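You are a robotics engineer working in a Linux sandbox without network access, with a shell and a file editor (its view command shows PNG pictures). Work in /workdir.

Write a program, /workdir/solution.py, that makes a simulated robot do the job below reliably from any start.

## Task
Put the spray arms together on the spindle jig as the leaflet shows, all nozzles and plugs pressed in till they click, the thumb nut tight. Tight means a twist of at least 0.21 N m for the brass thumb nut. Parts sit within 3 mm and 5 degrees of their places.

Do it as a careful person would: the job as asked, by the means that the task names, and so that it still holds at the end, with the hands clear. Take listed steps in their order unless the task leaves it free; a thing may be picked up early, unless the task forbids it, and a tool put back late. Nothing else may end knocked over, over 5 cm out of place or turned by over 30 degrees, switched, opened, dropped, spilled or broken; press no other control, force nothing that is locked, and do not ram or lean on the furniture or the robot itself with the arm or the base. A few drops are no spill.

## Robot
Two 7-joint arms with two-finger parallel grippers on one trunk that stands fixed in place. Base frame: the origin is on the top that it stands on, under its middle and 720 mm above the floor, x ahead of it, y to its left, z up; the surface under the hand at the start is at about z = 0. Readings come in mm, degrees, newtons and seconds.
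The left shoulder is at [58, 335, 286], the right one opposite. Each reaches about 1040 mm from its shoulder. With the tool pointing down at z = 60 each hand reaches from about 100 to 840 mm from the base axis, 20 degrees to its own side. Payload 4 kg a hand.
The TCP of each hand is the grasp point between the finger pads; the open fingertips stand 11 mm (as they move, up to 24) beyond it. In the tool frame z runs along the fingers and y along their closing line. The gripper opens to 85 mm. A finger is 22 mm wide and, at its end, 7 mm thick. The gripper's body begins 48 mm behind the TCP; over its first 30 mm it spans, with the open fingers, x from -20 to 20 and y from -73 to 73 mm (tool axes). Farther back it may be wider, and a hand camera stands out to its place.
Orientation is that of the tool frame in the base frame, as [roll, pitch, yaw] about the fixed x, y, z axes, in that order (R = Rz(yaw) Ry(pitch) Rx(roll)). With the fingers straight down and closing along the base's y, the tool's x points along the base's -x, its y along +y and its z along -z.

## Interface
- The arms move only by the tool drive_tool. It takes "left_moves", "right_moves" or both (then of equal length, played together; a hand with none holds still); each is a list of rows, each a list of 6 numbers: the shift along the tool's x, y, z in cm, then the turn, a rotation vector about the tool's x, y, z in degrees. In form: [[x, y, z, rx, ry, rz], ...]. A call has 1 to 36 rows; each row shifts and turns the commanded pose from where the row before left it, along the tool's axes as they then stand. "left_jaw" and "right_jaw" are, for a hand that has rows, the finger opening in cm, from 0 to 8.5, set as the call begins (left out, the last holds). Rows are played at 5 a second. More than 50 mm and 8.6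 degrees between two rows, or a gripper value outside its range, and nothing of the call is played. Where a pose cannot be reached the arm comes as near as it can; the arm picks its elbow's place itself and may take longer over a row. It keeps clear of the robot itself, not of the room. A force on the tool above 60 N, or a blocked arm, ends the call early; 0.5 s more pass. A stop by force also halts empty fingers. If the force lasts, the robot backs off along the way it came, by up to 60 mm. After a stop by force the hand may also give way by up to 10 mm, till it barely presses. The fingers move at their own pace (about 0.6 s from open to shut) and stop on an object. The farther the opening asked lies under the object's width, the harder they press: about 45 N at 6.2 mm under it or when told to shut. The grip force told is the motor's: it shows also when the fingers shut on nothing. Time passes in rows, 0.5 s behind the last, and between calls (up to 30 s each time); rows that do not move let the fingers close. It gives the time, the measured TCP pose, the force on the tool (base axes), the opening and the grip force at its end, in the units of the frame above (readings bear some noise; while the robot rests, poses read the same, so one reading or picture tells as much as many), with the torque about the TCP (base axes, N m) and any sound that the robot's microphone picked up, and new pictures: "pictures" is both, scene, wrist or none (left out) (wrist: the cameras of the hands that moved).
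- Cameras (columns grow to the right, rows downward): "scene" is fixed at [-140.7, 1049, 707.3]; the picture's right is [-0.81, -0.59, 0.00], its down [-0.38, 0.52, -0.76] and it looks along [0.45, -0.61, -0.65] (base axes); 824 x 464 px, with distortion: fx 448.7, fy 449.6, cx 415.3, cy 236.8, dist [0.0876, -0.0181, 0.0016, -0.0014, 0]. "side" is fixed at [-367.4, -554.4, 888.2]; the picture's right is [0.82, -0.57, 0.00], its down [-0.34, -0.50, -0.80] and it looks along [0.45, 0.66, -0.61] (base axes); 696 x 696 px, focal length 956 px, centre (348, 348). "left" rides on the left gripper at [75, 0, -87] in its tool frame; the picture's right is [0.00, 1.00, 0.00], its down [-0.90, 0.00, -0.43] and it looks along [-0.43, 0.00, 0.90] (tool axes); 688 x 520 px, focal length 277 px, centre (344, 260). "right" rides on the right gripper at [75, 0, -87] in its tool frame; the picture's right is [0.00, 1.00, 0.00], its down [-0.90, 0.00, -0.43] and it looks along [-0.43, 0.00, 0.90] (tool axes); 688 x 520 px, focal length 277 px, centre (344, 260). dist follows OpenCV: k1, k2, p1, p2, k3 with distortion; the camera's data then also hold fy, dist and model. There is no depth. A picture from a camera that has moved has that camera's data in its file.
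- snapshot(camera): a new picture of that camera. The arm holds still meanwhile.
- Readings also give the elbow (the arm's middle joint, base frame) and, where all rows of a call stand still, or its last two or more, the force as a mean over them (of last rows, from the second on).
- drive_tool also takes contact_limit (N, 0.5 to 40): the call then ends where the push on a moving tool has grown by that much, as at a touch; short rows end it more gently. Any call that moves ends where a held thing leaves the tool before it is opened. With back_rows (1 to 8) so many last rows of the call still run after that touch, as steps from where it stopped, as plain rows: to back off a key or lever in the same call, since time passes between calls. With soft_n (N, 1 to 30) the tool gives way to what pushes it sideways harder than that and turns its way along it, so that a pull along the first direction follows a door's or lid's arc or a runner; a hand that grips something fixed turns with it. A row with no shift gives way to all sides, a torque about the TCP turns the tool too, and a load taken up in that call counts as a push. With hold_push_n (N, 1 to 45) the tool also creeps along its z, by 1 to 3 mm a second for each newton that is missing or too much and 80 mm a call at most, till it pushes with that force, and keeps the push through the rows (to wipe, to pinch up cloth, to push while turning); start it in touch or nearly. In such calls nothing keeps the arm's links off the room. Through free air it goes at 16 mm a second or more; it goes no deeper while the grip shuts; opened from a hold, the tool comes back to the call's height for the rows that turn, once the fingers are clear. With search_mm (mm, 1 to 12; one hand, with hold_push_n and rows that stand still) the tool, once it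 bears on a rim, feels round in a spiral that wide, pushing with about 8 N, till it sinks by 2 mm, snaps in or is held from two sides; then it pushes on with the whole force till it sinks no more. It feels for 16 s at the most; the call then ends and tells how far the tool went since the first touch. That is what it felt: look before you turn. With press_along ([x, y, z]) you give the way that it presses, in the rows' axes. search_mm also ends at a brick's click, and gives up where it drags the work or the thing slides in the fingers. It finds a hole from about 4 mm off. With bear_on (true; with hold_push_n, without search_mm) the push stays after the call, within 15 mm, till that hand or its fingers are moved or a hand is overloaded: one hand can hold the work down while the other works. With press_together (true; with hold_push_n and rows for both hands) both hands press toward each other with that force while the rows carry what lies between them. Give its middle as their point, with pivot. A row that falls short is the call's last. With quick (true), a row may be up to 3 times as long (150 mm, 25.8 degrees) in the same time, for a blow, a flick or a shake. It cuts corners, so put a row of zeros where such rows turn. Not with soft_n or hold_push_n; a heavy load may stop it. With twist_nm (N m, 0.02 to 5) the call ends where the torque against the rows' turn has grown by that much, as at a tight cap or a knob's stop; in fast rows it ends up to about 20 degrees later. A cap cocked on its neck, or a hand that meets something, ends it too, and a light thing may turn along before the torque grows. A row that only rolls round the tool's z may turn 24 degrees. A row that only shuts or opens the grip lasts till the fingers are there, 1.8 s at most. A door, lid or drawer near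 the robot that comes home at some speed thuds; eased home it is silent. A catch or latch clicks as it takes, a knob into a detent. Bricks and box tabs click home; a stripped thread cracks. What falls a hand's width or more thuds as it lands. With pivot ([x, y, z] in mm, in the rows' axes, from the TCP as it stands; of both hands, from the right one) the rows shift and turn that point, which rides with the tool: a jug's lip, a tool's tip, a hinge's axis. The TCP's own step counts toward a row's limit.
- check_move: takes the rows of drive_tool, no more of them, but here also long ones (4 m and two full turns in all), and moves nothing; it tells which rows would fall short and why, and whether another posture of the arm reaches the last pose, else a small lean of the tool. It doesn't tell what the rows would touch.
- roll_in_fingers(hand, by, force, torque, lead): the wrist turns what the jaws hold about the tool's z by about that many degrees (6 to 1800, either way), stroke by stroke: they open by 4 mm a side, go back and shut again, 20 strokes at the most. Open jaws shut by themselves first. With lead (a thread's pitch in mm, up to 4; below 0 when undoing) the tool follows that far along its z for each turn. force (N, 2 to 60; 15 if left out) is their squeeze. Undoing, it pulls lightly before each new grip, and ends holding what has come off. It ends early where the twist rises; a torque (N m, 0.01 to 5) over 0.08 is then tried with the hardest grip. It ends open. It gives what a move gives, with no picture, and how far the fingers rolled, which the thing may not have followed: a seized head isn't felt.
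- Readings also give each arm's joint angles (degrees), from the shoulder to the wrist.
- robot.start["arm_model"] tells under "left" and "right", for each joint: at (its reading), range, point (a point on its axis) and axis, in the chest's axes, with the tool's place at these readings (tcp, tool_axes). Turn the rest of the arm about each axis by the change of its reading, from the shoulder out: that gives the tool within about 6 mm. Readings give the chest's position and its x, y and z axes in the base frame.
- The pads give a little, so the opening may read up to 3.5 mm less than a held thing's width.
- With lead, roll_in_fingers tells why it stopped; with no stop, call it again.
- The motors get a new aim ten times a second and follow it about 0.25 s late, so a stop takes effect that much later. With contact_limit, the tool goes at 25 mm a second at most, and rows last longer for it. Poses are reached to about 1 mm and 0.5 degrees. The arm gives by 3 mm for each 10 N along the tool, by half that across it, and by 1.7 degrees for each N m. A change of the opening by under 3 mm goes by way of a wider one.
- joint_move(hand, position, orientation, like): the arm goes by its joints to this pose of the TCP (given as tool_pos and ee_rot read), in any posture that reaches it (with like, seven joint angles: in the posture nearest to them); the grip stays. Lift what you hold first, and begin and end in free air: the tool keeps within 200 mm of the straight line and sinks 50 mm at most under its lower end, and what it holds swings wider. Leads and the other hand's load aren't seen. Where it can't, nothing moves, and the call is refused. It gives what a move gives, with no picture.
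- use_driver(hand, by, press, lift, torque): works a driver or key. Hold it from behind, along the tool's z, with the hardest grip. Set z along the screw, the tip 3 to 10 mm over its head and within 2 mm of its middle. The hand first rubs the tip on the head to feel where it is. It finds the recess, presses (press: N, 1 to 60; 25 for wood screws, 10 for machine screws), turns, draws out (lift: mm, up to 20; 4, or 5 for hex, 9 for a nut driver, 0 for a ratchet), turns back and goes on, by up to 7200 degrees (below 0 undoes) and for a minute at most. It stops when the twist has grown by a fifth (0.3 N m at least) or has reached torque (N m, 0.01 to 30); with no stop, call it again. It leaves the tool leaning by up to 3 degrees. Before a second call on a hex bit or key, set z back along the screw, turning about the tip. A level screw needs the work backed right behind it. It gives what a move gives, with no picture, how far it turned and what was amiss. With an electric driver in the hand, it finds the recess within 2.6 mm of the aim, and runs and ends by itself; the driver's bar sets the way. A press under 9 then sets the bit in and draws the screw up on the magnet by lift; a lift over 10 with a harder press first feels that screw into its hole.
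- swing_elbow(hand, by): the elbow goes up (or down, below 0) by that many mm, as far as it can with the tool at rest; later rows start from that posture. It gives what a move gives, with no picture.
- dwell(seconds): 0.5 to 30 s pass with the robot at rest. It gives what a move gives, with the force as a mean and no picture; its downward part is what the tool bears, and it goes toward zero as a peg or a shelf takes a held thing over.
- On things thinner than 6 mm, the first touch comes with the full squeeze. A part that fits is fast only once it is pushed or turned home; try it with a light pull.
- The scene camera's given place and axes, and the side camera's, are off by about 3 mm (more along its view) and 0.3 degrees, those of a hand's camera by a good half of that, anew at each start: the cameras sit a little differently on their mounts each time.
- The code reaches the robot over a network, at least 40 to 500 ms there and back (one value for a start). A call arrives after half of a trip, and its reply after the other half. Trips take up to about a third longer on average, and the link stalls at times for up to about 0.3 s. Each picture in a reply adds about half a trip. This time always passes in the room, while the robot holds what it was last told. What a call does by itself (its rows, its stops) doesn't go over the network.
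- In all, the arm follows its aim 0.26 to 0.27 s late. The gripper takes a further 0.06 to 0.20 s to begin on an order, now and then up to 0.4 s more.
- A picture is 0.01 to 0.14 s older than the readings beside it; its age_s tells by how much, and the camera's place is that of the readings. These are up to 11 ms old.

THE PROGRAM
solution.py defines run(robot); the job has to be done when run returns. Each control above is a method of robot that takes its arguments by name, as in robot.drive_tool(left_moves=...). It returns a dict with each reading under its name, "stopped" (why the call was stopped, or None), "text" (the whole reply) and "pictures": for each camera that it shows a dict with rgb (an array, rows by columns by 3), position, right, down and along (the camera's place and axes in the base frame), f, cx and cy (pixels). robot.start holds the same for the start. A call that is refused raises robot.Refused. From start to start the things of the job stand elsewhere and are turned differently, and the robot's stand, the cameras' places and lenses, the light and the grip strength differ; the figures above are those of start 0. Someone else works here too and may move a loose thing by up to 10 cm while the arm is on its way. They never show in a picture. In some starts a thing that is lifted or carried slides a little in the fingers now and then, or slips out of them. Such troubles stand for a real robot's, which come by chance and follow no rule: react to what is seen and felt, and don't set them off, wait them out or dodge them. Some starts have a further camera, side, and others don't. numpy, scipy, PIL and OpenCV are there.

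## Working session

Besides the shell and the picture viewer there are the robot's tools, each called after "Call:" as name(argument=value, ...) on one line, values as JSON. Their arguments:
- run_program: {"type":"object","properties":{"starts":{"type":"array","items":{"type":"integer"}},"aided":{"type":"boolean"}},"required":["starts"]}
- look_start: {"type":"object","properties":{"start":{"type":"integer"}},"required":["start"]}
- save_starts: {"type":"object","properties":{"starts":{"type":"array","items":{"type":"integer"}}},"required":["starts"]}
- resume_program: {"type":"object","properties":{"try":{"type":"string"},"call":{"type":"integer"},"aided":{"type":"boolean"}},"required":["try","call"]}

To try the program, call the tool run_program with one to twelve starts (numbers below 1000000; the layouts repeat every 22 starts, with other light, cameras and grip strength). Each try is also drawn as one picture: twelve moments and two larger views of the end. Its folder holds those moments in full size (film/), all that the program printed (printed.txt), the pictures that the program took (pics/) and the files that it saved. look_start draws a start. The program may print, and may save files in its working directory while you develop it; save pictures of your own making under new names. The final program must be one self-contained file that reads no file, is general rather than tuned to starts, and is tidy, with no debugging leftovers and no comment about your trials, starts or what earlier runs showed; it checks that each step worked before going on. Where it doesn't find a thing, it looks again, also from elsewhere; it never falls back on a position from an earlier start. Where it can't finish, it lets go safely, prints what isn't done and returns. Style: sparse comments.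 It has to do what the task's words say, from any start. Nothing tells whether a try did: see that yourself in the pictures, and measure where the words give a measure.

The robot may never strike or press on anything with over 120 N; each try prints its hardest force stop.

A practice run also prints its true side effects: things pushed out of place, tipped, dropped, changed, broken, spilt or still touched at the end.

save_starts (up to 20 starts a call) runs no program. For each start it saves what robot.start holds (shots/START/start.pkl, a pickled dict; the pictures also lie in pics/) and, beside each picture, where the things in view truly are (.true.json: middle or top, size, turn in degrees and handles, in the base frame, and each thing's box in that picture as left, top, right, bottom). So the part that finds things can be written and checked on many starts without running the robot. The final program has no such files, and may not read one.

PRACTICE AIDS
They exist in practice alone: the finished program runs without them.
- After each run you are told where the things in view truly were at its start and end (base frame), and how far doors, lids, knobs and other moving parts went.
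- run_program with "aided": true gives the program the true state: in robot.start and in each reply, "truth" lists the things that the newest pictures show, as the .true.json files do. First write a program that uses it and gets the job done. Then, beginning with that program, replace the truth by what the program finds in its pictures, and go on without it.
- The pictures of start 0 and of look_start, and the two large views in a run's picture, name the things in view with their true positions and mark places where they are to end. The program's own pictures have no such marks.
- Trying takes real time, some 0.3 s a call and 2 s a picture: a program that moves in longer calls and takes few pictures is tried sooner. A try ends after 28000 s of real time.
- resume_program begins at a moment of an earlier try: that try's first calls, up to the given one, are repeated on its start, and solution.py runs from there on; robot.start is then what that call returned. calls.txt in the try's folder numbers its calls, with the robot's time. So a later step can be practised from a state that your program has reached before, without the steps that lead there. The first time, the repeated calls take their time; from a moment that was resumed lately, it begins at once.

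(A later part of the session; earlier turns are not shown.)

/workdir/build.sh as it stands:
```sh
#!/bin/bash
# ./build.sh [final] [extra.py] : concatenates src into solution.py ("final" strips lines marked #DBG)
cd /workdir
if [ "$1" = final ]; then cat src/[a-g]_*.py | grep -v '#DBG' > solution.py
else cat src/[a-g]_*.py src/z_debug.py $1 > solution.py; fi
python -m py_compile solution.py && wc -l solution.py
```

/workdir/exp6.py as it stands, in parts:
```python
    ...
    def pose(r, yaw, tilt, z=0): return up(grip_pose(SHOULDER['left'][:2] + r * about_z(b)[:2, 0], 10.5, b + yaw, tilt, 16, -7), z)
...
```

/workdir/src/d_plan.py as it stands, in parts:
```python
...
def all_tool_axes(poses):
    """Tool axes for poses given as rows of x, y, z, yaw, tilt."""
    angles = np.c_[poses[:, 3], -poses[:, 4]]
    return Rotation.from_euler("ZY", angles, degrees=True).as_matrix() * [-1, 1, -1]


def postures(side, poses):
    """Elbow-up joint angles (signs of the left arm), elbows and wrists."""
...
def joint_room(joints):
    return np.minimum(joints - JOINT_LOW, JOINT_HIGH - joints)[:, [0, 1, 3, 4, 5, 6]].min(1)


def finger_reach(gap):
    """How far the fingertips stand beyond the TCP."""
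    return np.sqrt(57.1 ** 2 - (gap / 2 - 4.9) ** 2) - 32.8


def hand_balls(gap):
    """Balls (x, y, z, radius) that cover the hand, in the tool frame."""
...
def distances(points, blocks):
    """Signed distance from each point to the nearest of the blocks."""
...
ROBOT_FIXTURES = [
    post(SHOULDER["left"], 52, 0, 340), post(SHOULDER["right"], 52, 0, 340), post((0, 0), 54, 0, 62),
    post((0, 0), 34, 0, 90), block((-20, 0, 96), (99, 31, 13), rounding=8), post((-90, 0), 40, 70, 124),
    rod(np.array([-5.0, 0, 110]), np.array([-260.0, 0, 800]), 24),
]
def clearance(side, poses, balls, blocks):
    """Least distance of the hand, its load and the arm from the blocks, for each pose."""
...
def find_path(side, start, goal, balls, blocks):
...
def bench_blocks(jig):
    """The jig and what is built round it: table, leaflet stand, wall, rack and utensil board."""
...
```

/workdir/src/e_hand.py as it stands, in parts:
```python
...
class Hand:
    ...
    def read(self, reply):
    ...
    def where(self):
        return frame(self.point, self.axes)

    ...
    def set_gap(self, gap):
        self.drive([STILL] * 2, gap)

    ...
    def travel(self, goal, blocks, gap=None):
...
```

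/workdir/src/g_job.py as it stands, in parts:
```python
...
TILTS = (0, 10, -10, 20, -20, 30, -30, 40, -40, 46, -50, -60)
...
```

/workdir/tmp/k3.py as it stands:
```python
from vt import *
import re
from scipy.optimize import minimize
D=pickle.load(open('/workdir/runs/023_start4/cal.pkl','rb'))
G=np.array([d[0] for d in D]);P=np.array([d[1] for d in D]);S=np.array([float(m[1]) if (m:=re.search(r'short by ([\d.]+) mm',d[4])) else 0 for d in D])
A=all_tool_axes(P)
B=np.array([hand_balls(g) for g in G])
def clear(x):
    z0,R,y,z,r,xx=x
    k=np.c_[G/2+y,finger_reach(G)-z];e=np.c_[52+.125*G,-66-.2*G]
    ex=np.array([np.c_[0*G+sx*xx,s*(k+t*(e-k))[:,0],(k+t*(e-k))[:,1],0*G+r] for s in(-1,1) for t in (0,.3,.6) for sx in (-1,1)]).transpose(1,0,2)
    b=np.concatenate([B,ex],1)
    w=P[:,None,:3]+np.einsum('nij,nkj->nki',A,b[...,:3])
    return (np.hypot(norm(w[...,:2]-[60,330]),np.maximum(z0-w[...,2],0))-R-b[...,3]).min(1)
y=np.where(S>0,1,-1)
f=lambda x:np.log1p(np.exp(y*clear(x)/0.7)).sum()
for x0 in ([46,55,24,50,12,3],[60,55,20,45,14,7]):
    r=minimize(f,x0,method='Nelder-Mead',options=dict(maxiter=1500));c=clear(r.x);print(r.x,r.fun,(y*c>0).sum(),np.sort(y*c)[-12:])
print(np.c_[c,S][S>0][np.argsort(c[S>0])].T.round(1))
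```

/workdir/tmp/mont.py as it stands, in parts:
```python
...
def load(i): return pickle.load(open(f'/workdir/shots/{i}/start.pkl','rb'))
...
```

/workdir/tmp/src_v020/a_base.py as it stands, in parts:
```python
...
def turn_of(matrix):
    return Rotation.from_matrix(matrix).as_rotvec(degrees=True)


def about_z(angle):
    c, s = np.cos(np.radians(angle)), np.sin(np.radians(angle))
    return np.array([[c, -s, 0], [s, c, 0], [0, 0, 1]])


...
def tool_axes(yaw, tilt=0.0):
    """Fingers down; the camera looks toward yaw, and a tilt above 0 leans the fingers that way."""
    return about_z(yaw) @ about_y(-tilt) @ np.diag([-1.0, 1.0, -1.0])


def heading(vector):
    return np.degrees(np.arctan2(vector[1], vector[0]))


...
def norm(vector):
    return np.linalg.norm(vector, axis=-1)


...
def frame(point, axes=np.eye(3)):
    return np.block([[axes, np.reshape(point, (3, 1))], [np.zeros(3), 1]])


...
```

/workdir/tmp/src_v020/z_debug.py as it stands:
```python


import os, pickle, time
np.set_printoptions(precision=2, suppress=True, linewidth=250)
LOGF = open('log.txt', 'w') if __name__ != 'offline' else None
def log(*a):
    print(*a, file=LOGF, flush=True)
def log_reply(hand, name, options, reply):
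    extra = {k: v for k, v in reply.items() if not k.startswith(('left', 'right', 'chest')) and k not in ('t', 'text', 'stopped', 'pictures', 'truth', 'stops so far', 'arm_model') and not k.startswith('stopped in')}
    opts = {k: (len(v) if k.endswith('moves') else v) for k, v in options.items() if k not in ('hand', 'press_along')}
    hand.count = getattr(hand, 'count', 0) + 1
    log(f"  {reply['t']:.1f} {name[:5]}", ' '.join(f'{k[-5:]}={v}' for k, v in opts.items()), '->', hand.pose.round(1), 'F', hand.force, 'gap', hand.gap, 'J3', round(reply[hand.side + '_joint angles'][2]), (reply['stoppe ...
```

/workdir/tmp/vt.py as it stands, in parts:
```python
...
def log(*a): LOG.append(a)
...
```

View /workdir/tmp/a.png

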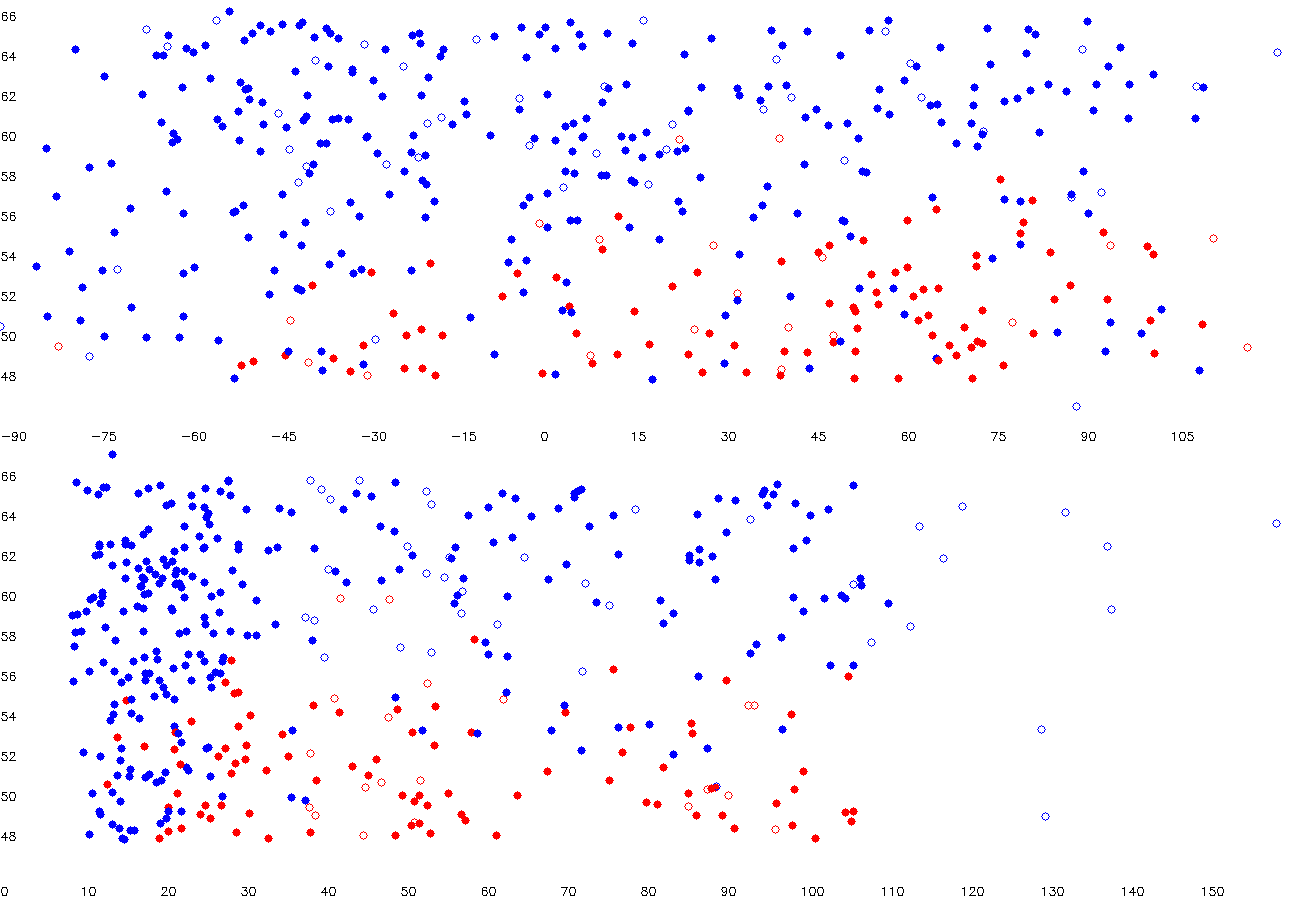

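```bash
cd /workdir; cat > tmp/k5.py <<'E'
exec(open('k3.py').read().split('def clear')[0])
def clear(x):
    z0,R,y,z,r,xx,cx,cy=x
    k=np.c_[G/2+y,finger_reach(G)-z];e=np.c_[52+.125*G,-66-.2*G]
    ex=np.array([np.c_[0*G+sx*xx,s*(k+t*(e-k))[:,0],(k+t*(e-k))[:,1],0*G+r] for s in(-1,1) for t in (0,.3,.6) for sx in (-1,1)]).transpose(1,0,2)
    b=np.concatenate([B,ex],1)
    w=P[:,None,:3]+np.einsum('nij,nkj->nki',A,b[...,:3])
    return (np.hypot(norm(w[...,:2]-[60+cx,330+cy]),np.maximum(z0-w[...,2],0))-R-b[...,3]).min(1)
y=np.where(S>0,1,-1)
def f(x):
    c=clear(x);return np.log1p(np.exp(y*c/0.7)).sum()+0.1*np.abs((3.5-c-S)[S>0]).sum()
for x0 in ([46,53,24,50,12,3,1,4],[40,53,20,45,14,7,-1,3]):
    r=minimize(f,x0,method='Powell',options=dict(maxfev=2500));c=clear(r.x);print(r.x,r.fun,(y*c>0).sum(),np.sort(y*c)[-12:])
print(np.c_[c,S][S>0][np.argsort(c[S>0])].T.round(1))
E
cd tmp; python k5.py
```

```text
[46.36 52.86 24.42 48.34 11.61 -0.01  3.66  4.94] 71.65618985929352 23 [0.66 0.66 0.73 0.77 0.83 1.09 1.14 1.63 2.08 2.28 2.58 2.78]
[46.64 53.03 15.5  39.92 12.98 -0.37  3.56  4.9 ] 70.93091101344945 18 [0.49 0.56 0.65 0.74 0.77 1.3  1.59 1.83 2.06 2.22 2.52 2.74]
[[-12.1 -11.  -10.7  -9.9  -9.8  -9.7  -9.6  -9.6  -9.6  -9.5  -9.4  -9.2  -9.1  -9.   -9.   -8.9  -8.8  -8.8  -8.8  -8.7  -8.5  -8.4  -8.3  -8.2  -8.2  -8.1  -8.   -8.   -8.   -7.9  -7.7  -7.7
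   -7.6  -7.5  -7.4  -7.4  -6.7  -6.7  -6.5  -6.4  -6.2  -5.8  -5.7  -5.7  -5.5  -5.4  -5.4  -5.3  -5.2  -5.2  -5.2  -5.   -4.9  -4.9  -4.9  -4.8  -4.5  -4.5  -4.5  -4.4  -4.1  -4.1  -4.   -4.
   -3.9  -3.9  -3.9  -3.9  -3.7  -3.6  -3.3  -3.   -2.9  -2.8  -2.8  -2.7  -2.7  -2.6  -2.5  -2.5  -2.4  -2.3  -2.2  -2.2  -2.2  -2.2  -2.   -1.4  -1.3  -1.2  -0.7  -0.7  -0.6  -0.6  -0.5  -0.4
   -0.4  -0.3  -0.1  -0.    0.1   0.3   0.5   0.6   0.6   0.7   1.3   1.6   1.8   2.5]
 [ 19.   17.   15.   15.   12.   12.   14.   15.   14.   16.   15.   14.   17.   12.   13.   16.   14.   14.   13.   12.   11.   14.   15.   11.   14.   16.   12.   10.   14.    9.   10.   12.
   13.   13.   10.   14.   18.    9.   13.   10.   12.   13.    8.    9.   14.   11.    9.    8.   11.   12.    6.   11.   10.   10.    9.   11.    5.    7.    9.   10.   11.    9.    8.   10.
   10.   10.    7.    4.    8.    5.   14.    5.    6.   13.    4.    9.    5.    7.    5.    6.    8.    4.    6.    5.    8.    8.    7.    5.    6.    6.    5.    5.    7.    4.    5.    6.
    9.    4.    8.    5.    5.    5.    4.    4.    5.    4.    4.    6.    4.    4. ]]
```

```bash
cd /workdir; cat > tmp/k6.py <<'E'
from vt import *
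def cl(pose,g):
    b=hand_balls(g);k=np.array([g/2+24,finger_reach(g)-49]);e=np.array([52+.125*g,-66-.2*g])
    ex=[(0,s*(k+t*(e-k))[0],(k+t*(e-k))[1],12) for s in(-1,1) for t in (.3,.6)]
    b=np.r_[b,ex];w=pose[:3]+b[:,:3]@tool_axes(*pose[3:]).T
    d=np.hypot(norm(w[:,:2]-[63.6,335]),np.maximum(46-w[:,2],0))-b[:,3]
    return d.min().round(1),b[d.argmin()]
import re
for l in open('/workdir/runs/022_start16/log.txt').readlines()[-260:]:
    m=re.match(r'\s+[\d.]+ drive moves=\d\d? limit=4 -> \[(.*?)\].*gap ([\d.]+)',l)
    if m: p=np.array(list(map(float,m[1].split())));print(p,m[2],cl(p,float(m[2])))
print('others')
for f in glob.glob('/workdir/runs/02[02]_*/log.txt'):
  for l in open(f):
    m=re.match(r'\s+[\d.]+ drive moves=\d\d? .*-> \[(.*?)\].*gap ([\d.]+)',l)
    if m and 'start16' not in f:
        p=np.array(list(map(float,m[1].split())))
        if norm(p[:2]-[60,330])<130:
            c=cl(p,float(m[2]))
            if c[0]<59: print(f[14:25],p,m[2],c)
L=pickle.load(open('/workdir/tmp/layouts22.pkl','rb'))
print(sorted([(round(norm(w[:2,3]-[60,330])),round(heading(w[:2,3]-[60,330])),n,s) for s in L for n,l,w in L[s][1] if norm(w[:2,3]-[60,330])<110]))
E
cd tmp; python k6.py
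```

```text
[161.1  13.8  39.7  47.   -0.1] 29.3 (np.float64(270.8), array([ -7.  ,  55.66, -71.86,  14.  ]))
[161.2  13.8  33.7  47.   -0.1] 29.3 (np.float64(270.8), array([ -7.  ,  55.66, -71.86,  14.  ]))
[391.5 199.3  33.6  88.   31.8] 29.3 (np.float64(303.8), array([ -7.  ,  55.66, -71.86,  14.  ]))
[393.4 197.4  27.6  87.5  32. ] 29.3 (np.float64(306.0), array([ -7.  ,  55.66, -71.86,  14.  ]))
[543.9  89.   39.8 -75.6  -0.1] 28.8 (np.float64(449.0), array([  58.,  -28., -151.,   32.]))
[544.5  89.7  33.5 -75.6  -0.1] 28.8 (np.float64(449.3), array([  58.,  -28., -151.,   32.]))
[144.  364.4  81.2 -99.   46. ] 28.7 (np.float64(54.7), array([-11.  , -22.85,  23.51,   0.  ]))
[144.  364.5  81.2 -99.   46. ] 28.7 (np.float64(54.7), array([-11.  , -22.85,  23.51,   0.  ]))
[142.6 367.9  84.3 -92.5  45.3] 29.0 (np.float64(55.5), array([  0.  , -38.5 , -26.51,  12.  ]))
[142.7 367.8  78.1 -92.5  45.5] 29.0 (np.float64(55.6), array([  0.  , -38.5 , -26.51,  12.  ]))
[ 142.5  366.6   81.2 -100.3   39.7] 28.9 (np.float64(53.6), array([-11.  , -22.95,  23.5 ,   0.  ]))
[ 142.6  366.6   81.2 -100.3   39.7] 28.9 (np.float64(53.7), array([-11.  , -22.95,  23.5 ,   0.  ]))
[143.4 365.8  75.9 -98.4  39.7] 28.7 (np.float64(54.9), array([-11.  , -22.85,  23.51,   0.  ]))
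[143.4 365.8  76.  -98.3  39.7] 28.7 (np.float64(54.9), array([-11.  , -22.85,  23.51,   0.  ]))
[ 148.4  342.8   81.2 -237.7   46. ] 28.8 (np.float64(54.8), array([-11. ,  22.9,  23.5,   0. ]))
[ 148.3  342.8   81.2 -237.7   46. ] 28.8 (np.float64(54.7), array([-11. ,  22.9,  23.5,   0. ]))
[ 142.8  367.1   74.5 -104.    45.9] 28.7 (np.float64(52.9), array([-11.  , -22.85,  23.51,   0.  ]))
[ 142.9  364.8   59.1 -105.    45.9] 28.7 (np.float64(52.3), array([-11.  , -22.85,  23.51,   0.  ]))
[ 143.6  365.9   80.5 -102.8   45.8] 29.1 (np.float64(53.5), array([-11.  , -23.05,  23.48,   0.  ]))
[ 143.6  366.    79.5 -102.7   45.8] 29.1 (np.float64(53.5), array([-11.  , -23.05,  23.48,   0.  ]))
[142.4 369.3  81.  -97.3  45.6] 29.2 (np.float64(54.3), array([-11.  , -23.1 ,  23.47,   0.  ]))
[142.4 369.3  81.1 -97.3  45.6] 29.2 (np.float64(54.3), array([-11.  , -23.1 ,  23.47,   0.  ]))
others
020_start3/ [157.7 367.5  58.6 -82.3  46.2] 28.5 (np.float64(58.9), array([  0.  , -38.25, -26.47,  12.  ]))
022_start7/ [ 115.4  392.7   81.2 -128.7   46.3] 26.9 (np.float64(53.5), array([-11.  , -13.45,  23.66,   0.  ]))
022_start7/ [ 114.1  391.6   69.9 -129.4   46.2] 26.9 (np.float64(52.1), array([-11.  , -13.45,  23.66,   0.  ]))
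022_start7/ [ 114.2  391.8   68.8 -129.3   46.1] 26.9 (np.float64(52.3), array([-11.  , -13.45,  23.66,   0.  ]))
022_start7/ [ 113.7  392.9   34.4 -130.9   45.8] 26.9 (np.float64(57.3), array([-11.  ,  13.45,  23.66,   0.  ]))
022_start7/ [ 113.7  392.9   34.4 -130.9   45.7] 16.1 (np.float64(56.1), array([-11.  ,   8.05,  24.21,   0.  ]))
022_start7/ [ 113.8  392.7   40.  -130.8   45.7] 16.1 (np.float64(54.2), array([-11.  ,  -8.05,  24.21,   0.  ]))
020_start7/ [ 114.8  393.1   82.1 -128.6   46.5] 26.9 (np.float64(53.5), array([-11.  , -13.45,  23.66,   0.  ]))
020_start7/ [ 114.5  392.3   66.6 -131.    45.9] 26.9 (np.float64(53.5), array([-11.  , -13.45,  23.66,   0.  ]))
020_start7/ [ 114.4  392.3   66.5 -130.9   45.8] 26.9 (np.float64(53.4), array([-11.  , -13.45,  23.66,   0.  ]))
020_start7/ [ 112.9  392.4   34.  -128.4   46.1] 26.9 (np.float64(55.9), array([-11.  , -13.45,  23.66,   0.  ]))
020_start7/ [ 112.9  392.5   34.1 -128.3   46.1] 15.8 (np.float64(54.9), array([-11.  ,  -7.9 ,  24.22,   0.  ]))
020_start7/ [ 112.8  392.2   38.7 -128.3   46.1] 15.8 (np.float64(53.0), array([-11.  ,  -7.9 ,  24.22,   0.  ]))
[(70, 48, 'wash nozzle', 7), (79, 11, 'wash nozzle', 13), (80, -87, 'rinse nozzle', 20), (82, 17, 'small end plug', 16), (85, -77, 'small end plug', 21), (93, -80, 'rinse nozzle', 2), (93, 48, 'wash nozzle', 6), (94, -60, 'rinse nozzle', 19), (96, -31, 'rinse nozzle', 2), (101, 31, 'wash nozzle', 2), (104, -84, 'thumb nut', 3), (105, 17, 'small end plug', 3), (106, 23, 'wash nozzle', 14), (108, -38, 'large end plug', 1)]
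```

```bash
cd /workdir
cat > tmp/x_cal.py <<'E'

def run(robot):
    hand = Hand(robot, 'left')
    blocks = ROBOT_FIXTURES + bench_blocks(frame((345, 270, 0)))
    rng = np.random.default_rng(1)
    out = []
    for gap in (29,):
        hand.travel(np.array([250, 30, 200, -170, 20.]), blocks, gap=gap)
        hand.set_gap(gap)
        n = 0
        while n < 330:
            b, r = rng.uniform(-70, 130), rng.uniform(55, 170)
            pose = np.r_[r * about_z(b)[:2, 0], rng.choice([rng.uniform(20, 40), rng.uniform(20, 90)]), b + rng.uniform(0, 360), rng.choice(TILTS)]
            c = clearance('left', pose[None], hand_balls(gap), ROBOT_FIXTURES[2:])[0]
            if not -8 < c < 16 or joint_room(postures('left', pose[None])[0])[0] < 0 or clearance('left', pose[None], hand_balls(gap), ROBOT_FIXTURES[:2])[0] < 20: continue
            away = pose + np.r_[60 * about_z(b)[:2, 0], 30, 0, 0]
            if clearance('left', away[None], hand_balls(gap), ROBOT_FIXTURES)[0] < 25: continue
            path = find_path('left', hand.pose, away, hand_balls(gap), ROBOT_FIXTURES)
            if path is None: continue
            poses = np.r_[path[1:-1][::2], [away, pose]]
            points, axes = np.r_[[hand.point], poses[:, :3]], np.r_[[hand.axes], all_tool_axes(poses)]
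            rows = [np.r_[axes[k].T @ (points[k + 1] - points[k]) / 10, turn_of(axes[k].T @ axes[k + 1])].tolist() for k in range(len(poses))]
            try:
                o = robot.check_move(left_moves=rows)
            except robot.Refused as e:
                log('refused', e); continue
            out.append((gap, pose, c, len(rows), o['text']))
            log(gap, pose, round(c, 1), len(rows), o['text'][:200])
            n += 1
    pickle.dump(out, open('cal.pkl', 'wb'))
E
./build.sh tmp/x_cal.py
```

```text
1385 solution.py
```

Call:
resume_program(try="022_start4", call=5)

```text
start 4: the program ran to its end; ended at 119 s after 332 calls; force stops 0; side effects: none; picture: runs/024_start4/film.png
truly, at the start (base frame, mm): wash arm middle [364.0, 497.0, 9.0], turned 2.0 degrees; rinse arm middle [342.0, 56.0, 8.0], turned -2.0 degrees; bearing bush middle [435.0, 574.0, 6.0], turned -75.0 degrees; spacer sleeve middle [308.0, 687.0, 14.0], turned -162.0 degrees; thrust ring middle [134.0, 14.0, 5.0], turned 34.0 degrees; wash nozzle middle [46.0, 589.0, 12.0], turned -94.0 degrees; wash nozzle middle [519.0, 552.0, 12.0], turned 102.0 degrees; wash nozzle middle [81.0, 445.0, 12.0], turned -40.0 degrees; large end plug middle [125.0, 710.0, 12.0], turned -130.0 degrees; wash nozzle middle [174.0, 377.0, 12.0], turned -112.0 degrees; wash nozzle middle [429.0, 693.0, 12.0], turned -3.0 degrees; wash nozzle middle [505.0, 601.0, 12.0], turned -60.0 degrees; large end plug middle [576.0, 537.0, 12.0], turned -142.0 degrees; rinse nozzle middle [184.0, 75.0, 12.0], turned 79.0 degrees; small end plug middle [79.0, -54.0, 12.0], turned 27.0 degrees; small end plug middle [398.0, 4.0, 12.0], turned -165.0 degrees
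truly, at the end (base frame, mm): wash arm middle [364.0, 497.0, 9.0], turned 2.0 degrees; rinse arm middle [342.0, 56.0, 8.0], turned -2.0 degrees; bearing bush middle [435.0, 574.0, 6.0], turned -75.0 degrees; spacer sleeve middle [308.0, 687.0, 14.0], turned -162.0 degrees; thrust ring middle [134.0, 14.0, 5.0], turned 34.0 degrees; wash nozzle middle [46.0, 589.0, 12.0], turned -94.0 degrees; wash nozzle middle [519.0, 552.0, 12.0], turned 102.0 degrees; wash nozzle middle [81.0, 445.0, 12.0], turned -40.0 degrees; large end plug middle [125.0, 710.0, 12.0], turned -130.0 degrees; wash nozzle middle [174.0, 377.0, 12.0], turned -112.0 degrees; wash nozzle middle [429.0, 693.0, 12.0], turned -3.0 degrees; wash nozzle middle [505.0, 601.0, 12.0], turned -60.0 degrees; large end plug middle [576.0, 537.0, 12.0], turned -142.0 degrees; rinse nozzle middle [184.0, 75.0, 12.0], turned 79.0 degrees; small end plug middle [79.0, -54.0, 12.0], turned 27.0 degrees; small end plug middle [398.0, 4.0, 12.0], turned -165.0 degrees
```

```bash
cd /workdir; cat > tmp/k7.py <<'E'
from vt import *
import re
from collections import Counter
D=pickle.load(open('/workdir/runs/024_start4/cal.pkl','rb'))
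print(Counter(re.sub(r'[\d.]+','#',d[4])[:110] for d in D).most_common(12))
rows=[]
for gap,pose,c,n,t in D:
    m=re.search(r'short by ([\d.]+) mm',t)
    short=float(m[1]) if m else 0
    balls=hand_balls(gap)
    pts=pose[:3]+balls[:,:3]@tool_axes(*pose[3:]).T
    ds=np.array([distances(pts,[b])-balls[:,3] for b in ROBOT_FIXTURES])
    f,k=np.unravel_index(ds.argmin(),ds.shape)
    rows.append((c,short,f,*pose,*balls[k],*pts[k]))
R=np.array(rows)
for lo in range(-8,16,2):
    s=R[(R[:,0]>=lo)&(R[:,0]<lo+2)]
    print(lo,len(s),(s[:,1]>0).sum())
s=R[(R[:,1]>0)&(R[:,0]>-2)]
print(s[np.argsort(-s[:,0])].round(0))
E
cd tmp; python k7.py
```

```text
[('every row is in reach', 314), ("left hand would fall short: row # (row #: the arm would meet the robot's body; short by # mm and # degrees; no", 5), ('left hand would fall short: row # (row #: joint # at its end (# is at the shoulder); short by # mm and # degre', 5), ('left hand would fall short: row #, # (row #: joint # at its end (# is at the shoulder); short by # mm and # de', 4), ("left hand would fall short: row # (row #: the arm would meet the robot's body; short by # mm and # degrees; an", 1), ('left hand would fall short: row #, #, # (row #: joint # at its end (# is at the shoulder); short by # mm and #', 1)]
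-8 33 4
-6 24 0
-4 23 2
-2 40 1
0 40 1
2 24 0
4 35 2
6 22 0
8 15 1
10 23 1
12 17 4
14 34 0
[[ 13.  35.   5.  -2. 108.  64. 352.  40.   7. -56. -72.  14. -61.  60. 114.]
 [ 13.  27.   4. -17. 165.  54. 120.  20.  82.   0. -97.  27.  38.  70. 117.]
 [ 12.  19.   6. -12. 109.  77. 164.  20.   7.  56. -72.  14.   3.  47. 142.]
 [ 12.  11.   4.  14. 112.  63. 158.  20.   7.  56. -72.  14.  22.  49. 128.]
 [ 10.  31.   4. -17. 114.  68. 174.  40.   7.  56. -72.  14.  28.  53. 118.]
 [ 10.  31.   4. 108. 111.  29. 358.  40.  -7. -56. -72.  14.  65.  57.  89.]
 [  5.  21.   4.  -5.  85.  89. 362. -20.   0. -38. -27.  12.   6.  47. 114.]
 [  4.  53.   2.  40.  97.  32. 335.  46.   0. -38. -27.  12.   6.  70.  50.]
 [  2.  21.   3.  34.  74.  73. 333.  46.   0. -38. -27.  12.   0.  48.  91.]
 [ -2.   5.   4.  65. 101.  28. 365.  20.   7. -56. -72.  14.  38.  43.  93.]]
```

```bash
cd /workdir; grep "fall short" runs/024_start4/log.txt | cut -c1-210; cd tmp; python - <<'E'
from vt import *
for p in ([-2,108,64,352,40],[-17,165,54,120,20],[108,111,29,358,40],[40,97,32,335,46],[-12,109,77,164,20]):
    print(postures('left',np.array([p],float))[0])
E
```

```text
29 [ 57.5  -56.46  47.14 173.37  46.  ] -6.8 5 left hand would fall short: row 5 (row 5: the arm would meet the robot's body; short by 5.0 mm and 0.0 degrees; no clear posture reaches the last pose from here; i
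29 [ 57.57 -78.92  28.08 210.59 -20.  ] -7.3 5 left hand would fall short: row 5 (row 5: the arm would meet the robot's body; short by 8.0 mm and 0.0 degrees; no clear posture reaches the last pose from here; i
29 [-17.31 114.11  67.99 173.69  40.  ] 10.1 6 left hand would fall short: row 5 (row 5: joint 4 at its end (1 is at the shoulder); short by 31.0 mm and 3.0 degrees; another posture of the arm reaches the last 
29 [ -4.68  85.07  88.61 362.37 -20.  ] 4.6 14 left hand would fall short: row 12, 13 (row 12: joint 4 at its end (1 is at the shoulder); short by 21.0 mm and 14.0 degrees; another posture of the arm reaches th
29 [ 66.98  41.82  42.29 181.61  40.  ] -6.3 4 left hand would fall short: row 4 (row 4: the arm would meet the robot's body; short by 7.0 mm and 0.0 degrees; no clear posture reaches the last pose from here; i
29 [ 65.07 -39.12  52.79 121.38  20.  ] -3.6 6 left hand would fall short: row 6 (row 6: the arm would meet the robot's body; short by 4.0 mm and 0.0 degrees; no clear posture reaches the last pose from here; i
29 [ 14.42 111.86  63.16 157.8   20.  ] 12.1 5 left hand would fall short: row 4 (row 4: joint 4 at its end (1 is at the shoulder); short by 11.0 mm and 1.0 degrees; another posture of the arm reaches the last 
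29 [-18.39  66.35  68.57 305.1    0.  ] -6.2 20 left hand would fall short: row 20 (row 20: the arm would meet the robot's body; short by 4.0 mm and 0.0 degrees; no clear posture reaches the last pose from here
29 [ 34.43  73.67  72.77 333.25  46.  ] 1.9 18 left hand would fall short: row 17, 18 (row 17: joint 4 at its end (1 is at the shoulder); short by 21.0 mm and 3.0 degrees; another posture of the arm reaches the
29 [107.82 111.03  29.15 357.74  40.  ] 10.0 14 left hand would fall short: row 13 (row 13: joint 4 at its end (1 is at the shoulder); short by 31.0 mm and 13.0 degrees; another posture of the arm reaches the l
29 [-17.38 165.1   53.84 120.12  20.  ] 12.6 7 left hand would fall short: row 6 (row 6: joint 4 at its end (1 is at the shoulder); short by 27.0 mm and 6.0 degrees; another posture of the arm reaches the last 
29 [ 64.6  101.06  27.53 364.75  20.  ] -2.0 14 left hand would fall short: row 12, 13 (row 12: joint 4 at its end (1 is at the shoulder); short by 5.0 mm and 3.0 degrees; another posture of the arm reaches the
29 [ -1.74 107.72  63.59 351.92  40.  ] 12.7 17 left hand would fall short: row 17 (row 17: the arm would meet the robot's body; short by 35.0 mm and 0.0 degrees; another posture of the arm reaches the last pos
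29 [-31.79 135.54  21.79 153.86  30.  ] -3.9 7 left hand would fall short: row 5, 6, 7 (row 5: joint 4 at its end (1 is at the shoulder); short by 24.0 mm and 3.0 degrees; another posture of the arm reaches the
29 [-11.9  108.59  76.58 164.39  20.  ] 12.2 6 left hand would fall short: row 5 (row 5: joint 4 at its end (1 is at the shoulder); short by 19.0 mm and 2.0 degrees; another posture of the arm reaches the last 
29 [ 39.95  96.91  31.84 335.04  46.  ] 4.3 17 left hand would fall short: row 16, 17 (row 16: joint 4 at its end (1 is at the shoulder); short by 53.0 mm and 8.0 degrees; another posture of the arm reaches the
[[143.12  39.56   0.   130.22  37.82  47.7    9.75]]
[[ 95.36  28.9    0.   141.13 -24.35  28.69 -12.05]]
[[125.42  46.18   0.   141.76  65.46  36.14 -11.26]]
[[147.94  50.23   0.   141.1   67.75  40.71 -14.65]]
[[ 83.22  23.76   0.   141.04 -40.12  29.3  -29.6 ]]
```

```bash
cd /workdir; grep -B3 -h "slipped" runs/0*/log.txt | grep -v "^--" | cut -c1-250 | head -70
```

```text
  425.5 drive moves=2 t_jaw=0.2 -> [151.2  43.4  33.7  66.9  -0.5] F [-0.4 -0.3 -0.6] gap 13.4 J3 -18  
   held [-0.48  0.34 -0.56]
  426.9 drive moves=4 -> [151.4  42.2  80.2  67.4   0.3] F [-1.1 -1.   0.2] gap 2.3 J3 -28  
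TROUBLE the rinse nozzle slipped out of the fingers
  366.5 drive moves=4 -> [ 468.1  769.5   82.8 -230.3    9.9] F [-0.4  0.3 -0.1] gap 24.1 J3 -6  
put spacer sleeve [294.96 320.3   50.  ] room 6.0 [295.21 320.09  89.2  139.99  10.  ]
  369.1 drive moves=12 -> [ 372.9  430.1  162.9 -224.4   10.1] F [-0.7  0.7  0.7] gap 12.4 J3 -10 stopped in row 11 (left hand): the held thing left the tool {'heard': 'thud'}
TROUBLE the spacer sleeve slipped out of the fingers
  403.8 drive moves=2 t_jaw=2.4 -> [ 276.3   84.7   27.4 -182.1    9.9] F [ 0.4  0.7 -0.4] gap 35.9 J3 -13  
   held [-0.31 -0.78  0.11]
  405.7 drive moves=4 -> [ 276.6   85.9   72.7 -182.5    9.8] F [-0.5 -0.1 -0.5] gap 24.5 J3 -13 stopped in row 4 (left hand): the held thing left the tool 
TROUBLE the rinse arm slipped out of the fingers
  637.1 drive moves=2 t_jaw=2.0 -> [ 442.7  -82.7   28.2 -187.4    0.1] F [ 0.2 -0.6 -0.2] gap 32.1 J3 -8  
   held [0.78 0.45 0.49]
  639.8 drive moves=4 -> [ 445.   -82.4   71.1 -187.4    0.1] F [-0.9 -1.  -0.5] gap 19.9 J3 -8 stopped in row 4 (left hand): the held thing left the tool 
TROUBLE the thumb nut slipped out of the fingers
  436.7 drive moves=2 t_jaw=1.0 -> [ 302.9  150.3   28.1 -178.8   -0.1] F [ 0.4 -0.9  0. ] gap 22.2 J3 -19  
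   held [ 1.17 -1.15  1.21]
  438.3 drive moves=4 -> [ 305.5  151.4   72.2 -178.4   -0.2] F [-0.3  0.2 -0.5] gap 15.8 J3 -30  
TROUBLE the rinse arm slipped out of the fingers
  86.0 drive moves=4 -> [486.8 581.8  71.2 -13.   39.9] F [0.  0.5 0.9] gap 31.2 J3 18  
put bearing bush [344.23 270.39  20.  ] room 7.0 [347.59 276.2   46.6  239.95  40.  ]
  89.4 drive moves=14 -> [ 349.7  298.7  159.6 -108.3   39.9] F [ 1.   0.1 -0.8] gap 20.5 J3 7 stopped in row 14 (left hand): the held thing left the tool {'heard': 'thud'}
TROUBLE the bearing bush slipped out of the fingers
  265.4 drive moves=4 -> [ 296.5  713.1   81.  -255.7   -0.4] F [ 0.2  0.3 -0.4] gap 15.1 J3 -22  
put wash nozzle [344.38 220.44  41.  ] room 7.0 [344.42 220.25  76.1  100.08   0.  ]
  266.6 drive moves=14 -> [ 324.9  684.9   84.6 -256.4   -0.3] F [ 1.   0.6 -0.9] gap 3.6 J3 -23 stopped in row 3 (left hand): the held thing left the tool 
TROUBLE the wash nozzle slipped out of the fingers
  556.4 drive moves=4 -> [160.2  12.9  79.5  47.    0.3] F [-1.5  0.8 -0.2] gap 18.0 J3 -7  
put small end plug [465.5  370.79  85.  ] room 7.0 [465.02 370.61 118.7  200.36   0.  ]
  561.1 drive moves=20 -> [ 464.1  372.9  142.  -159.     0.3] F [-0.8  0.1  0.1] gap 6.5 J3 36  
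TROUBLE the small end plug slipped out of the fingers
  90.7 drive moves=2 t_jaw=2.0 -> [447.7 726.4  27.4  -6.1  40. ] F [ 0.7 -0.3  2.5] gap 31.6 J3 15  
   held [ 0.49 -0.5   0.96]
  92.8 drive moves=4 -> [447.  726.   70.6  -6.2  40. ] F [ 0.3  0.5 -0.1] gap 20.0 J3 17 stopped in row 4 (left hand): the held thing left the tool 
TROUBLE the bearing bush slipped out of the fingers
  401.1 drive moves=4 -> [ 81.7 755.8  81.2  -5.2  -0.1] F [-0.1  0.5  0.1] gap 20.5 J3 18  
put large end plug [345.25 510.16  41.  ] room 7.0 [345.25 510.17  75.61 249.85   0.  ]
  404.6 drive moves=14 -> [ 345.8  509.7   98.1 -110.    -0.3] F [0.4 0.2 0. ] gap 9.8 J3 -10  
TROUBLE the large end plug slipped out of the fingers
  161.9 drive moves=4 -> [  83.1  721.7   80.  -220.    -0.2] F [ 0.2 -0.6 -0.5] gap 15.4 J3 -5  
put wash nozzle [294.75 241.12  41.  ] room 7.0 [295.45 241.24  76.8  369.84   0.  ]
  164.5 drive moves=17 -> [342.  531.6 120.2  78.   -0. ] F [ 2.1 -1.6  0.6] gap 3.5 J3 -22 stopped in row 10 (left hand): the held thing left the tool 
TROUBLE the wash nozzle slipped out of the fingers
  342.4 drive moves=4 -> [ 437.9  717.7   81.1 -234.5    0.1] F [ 0.8 -1.1  0.4] gap 20.6 J3 -14  
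put large end plug [344.16 510.56  41.  ] room 7.0 [344.22 510.9   76.8  440.39   0.  ]
  344.6 drive moves=6 -> [344.4 511.5  98.9  79.9   0.3] F [-0.7 -0.3  0.1] gap 9.5 J3 -29 stopped in row 6 (left hand): the held thing left the tool 
TROUBLE the large end plug slipped out of the fingers
```

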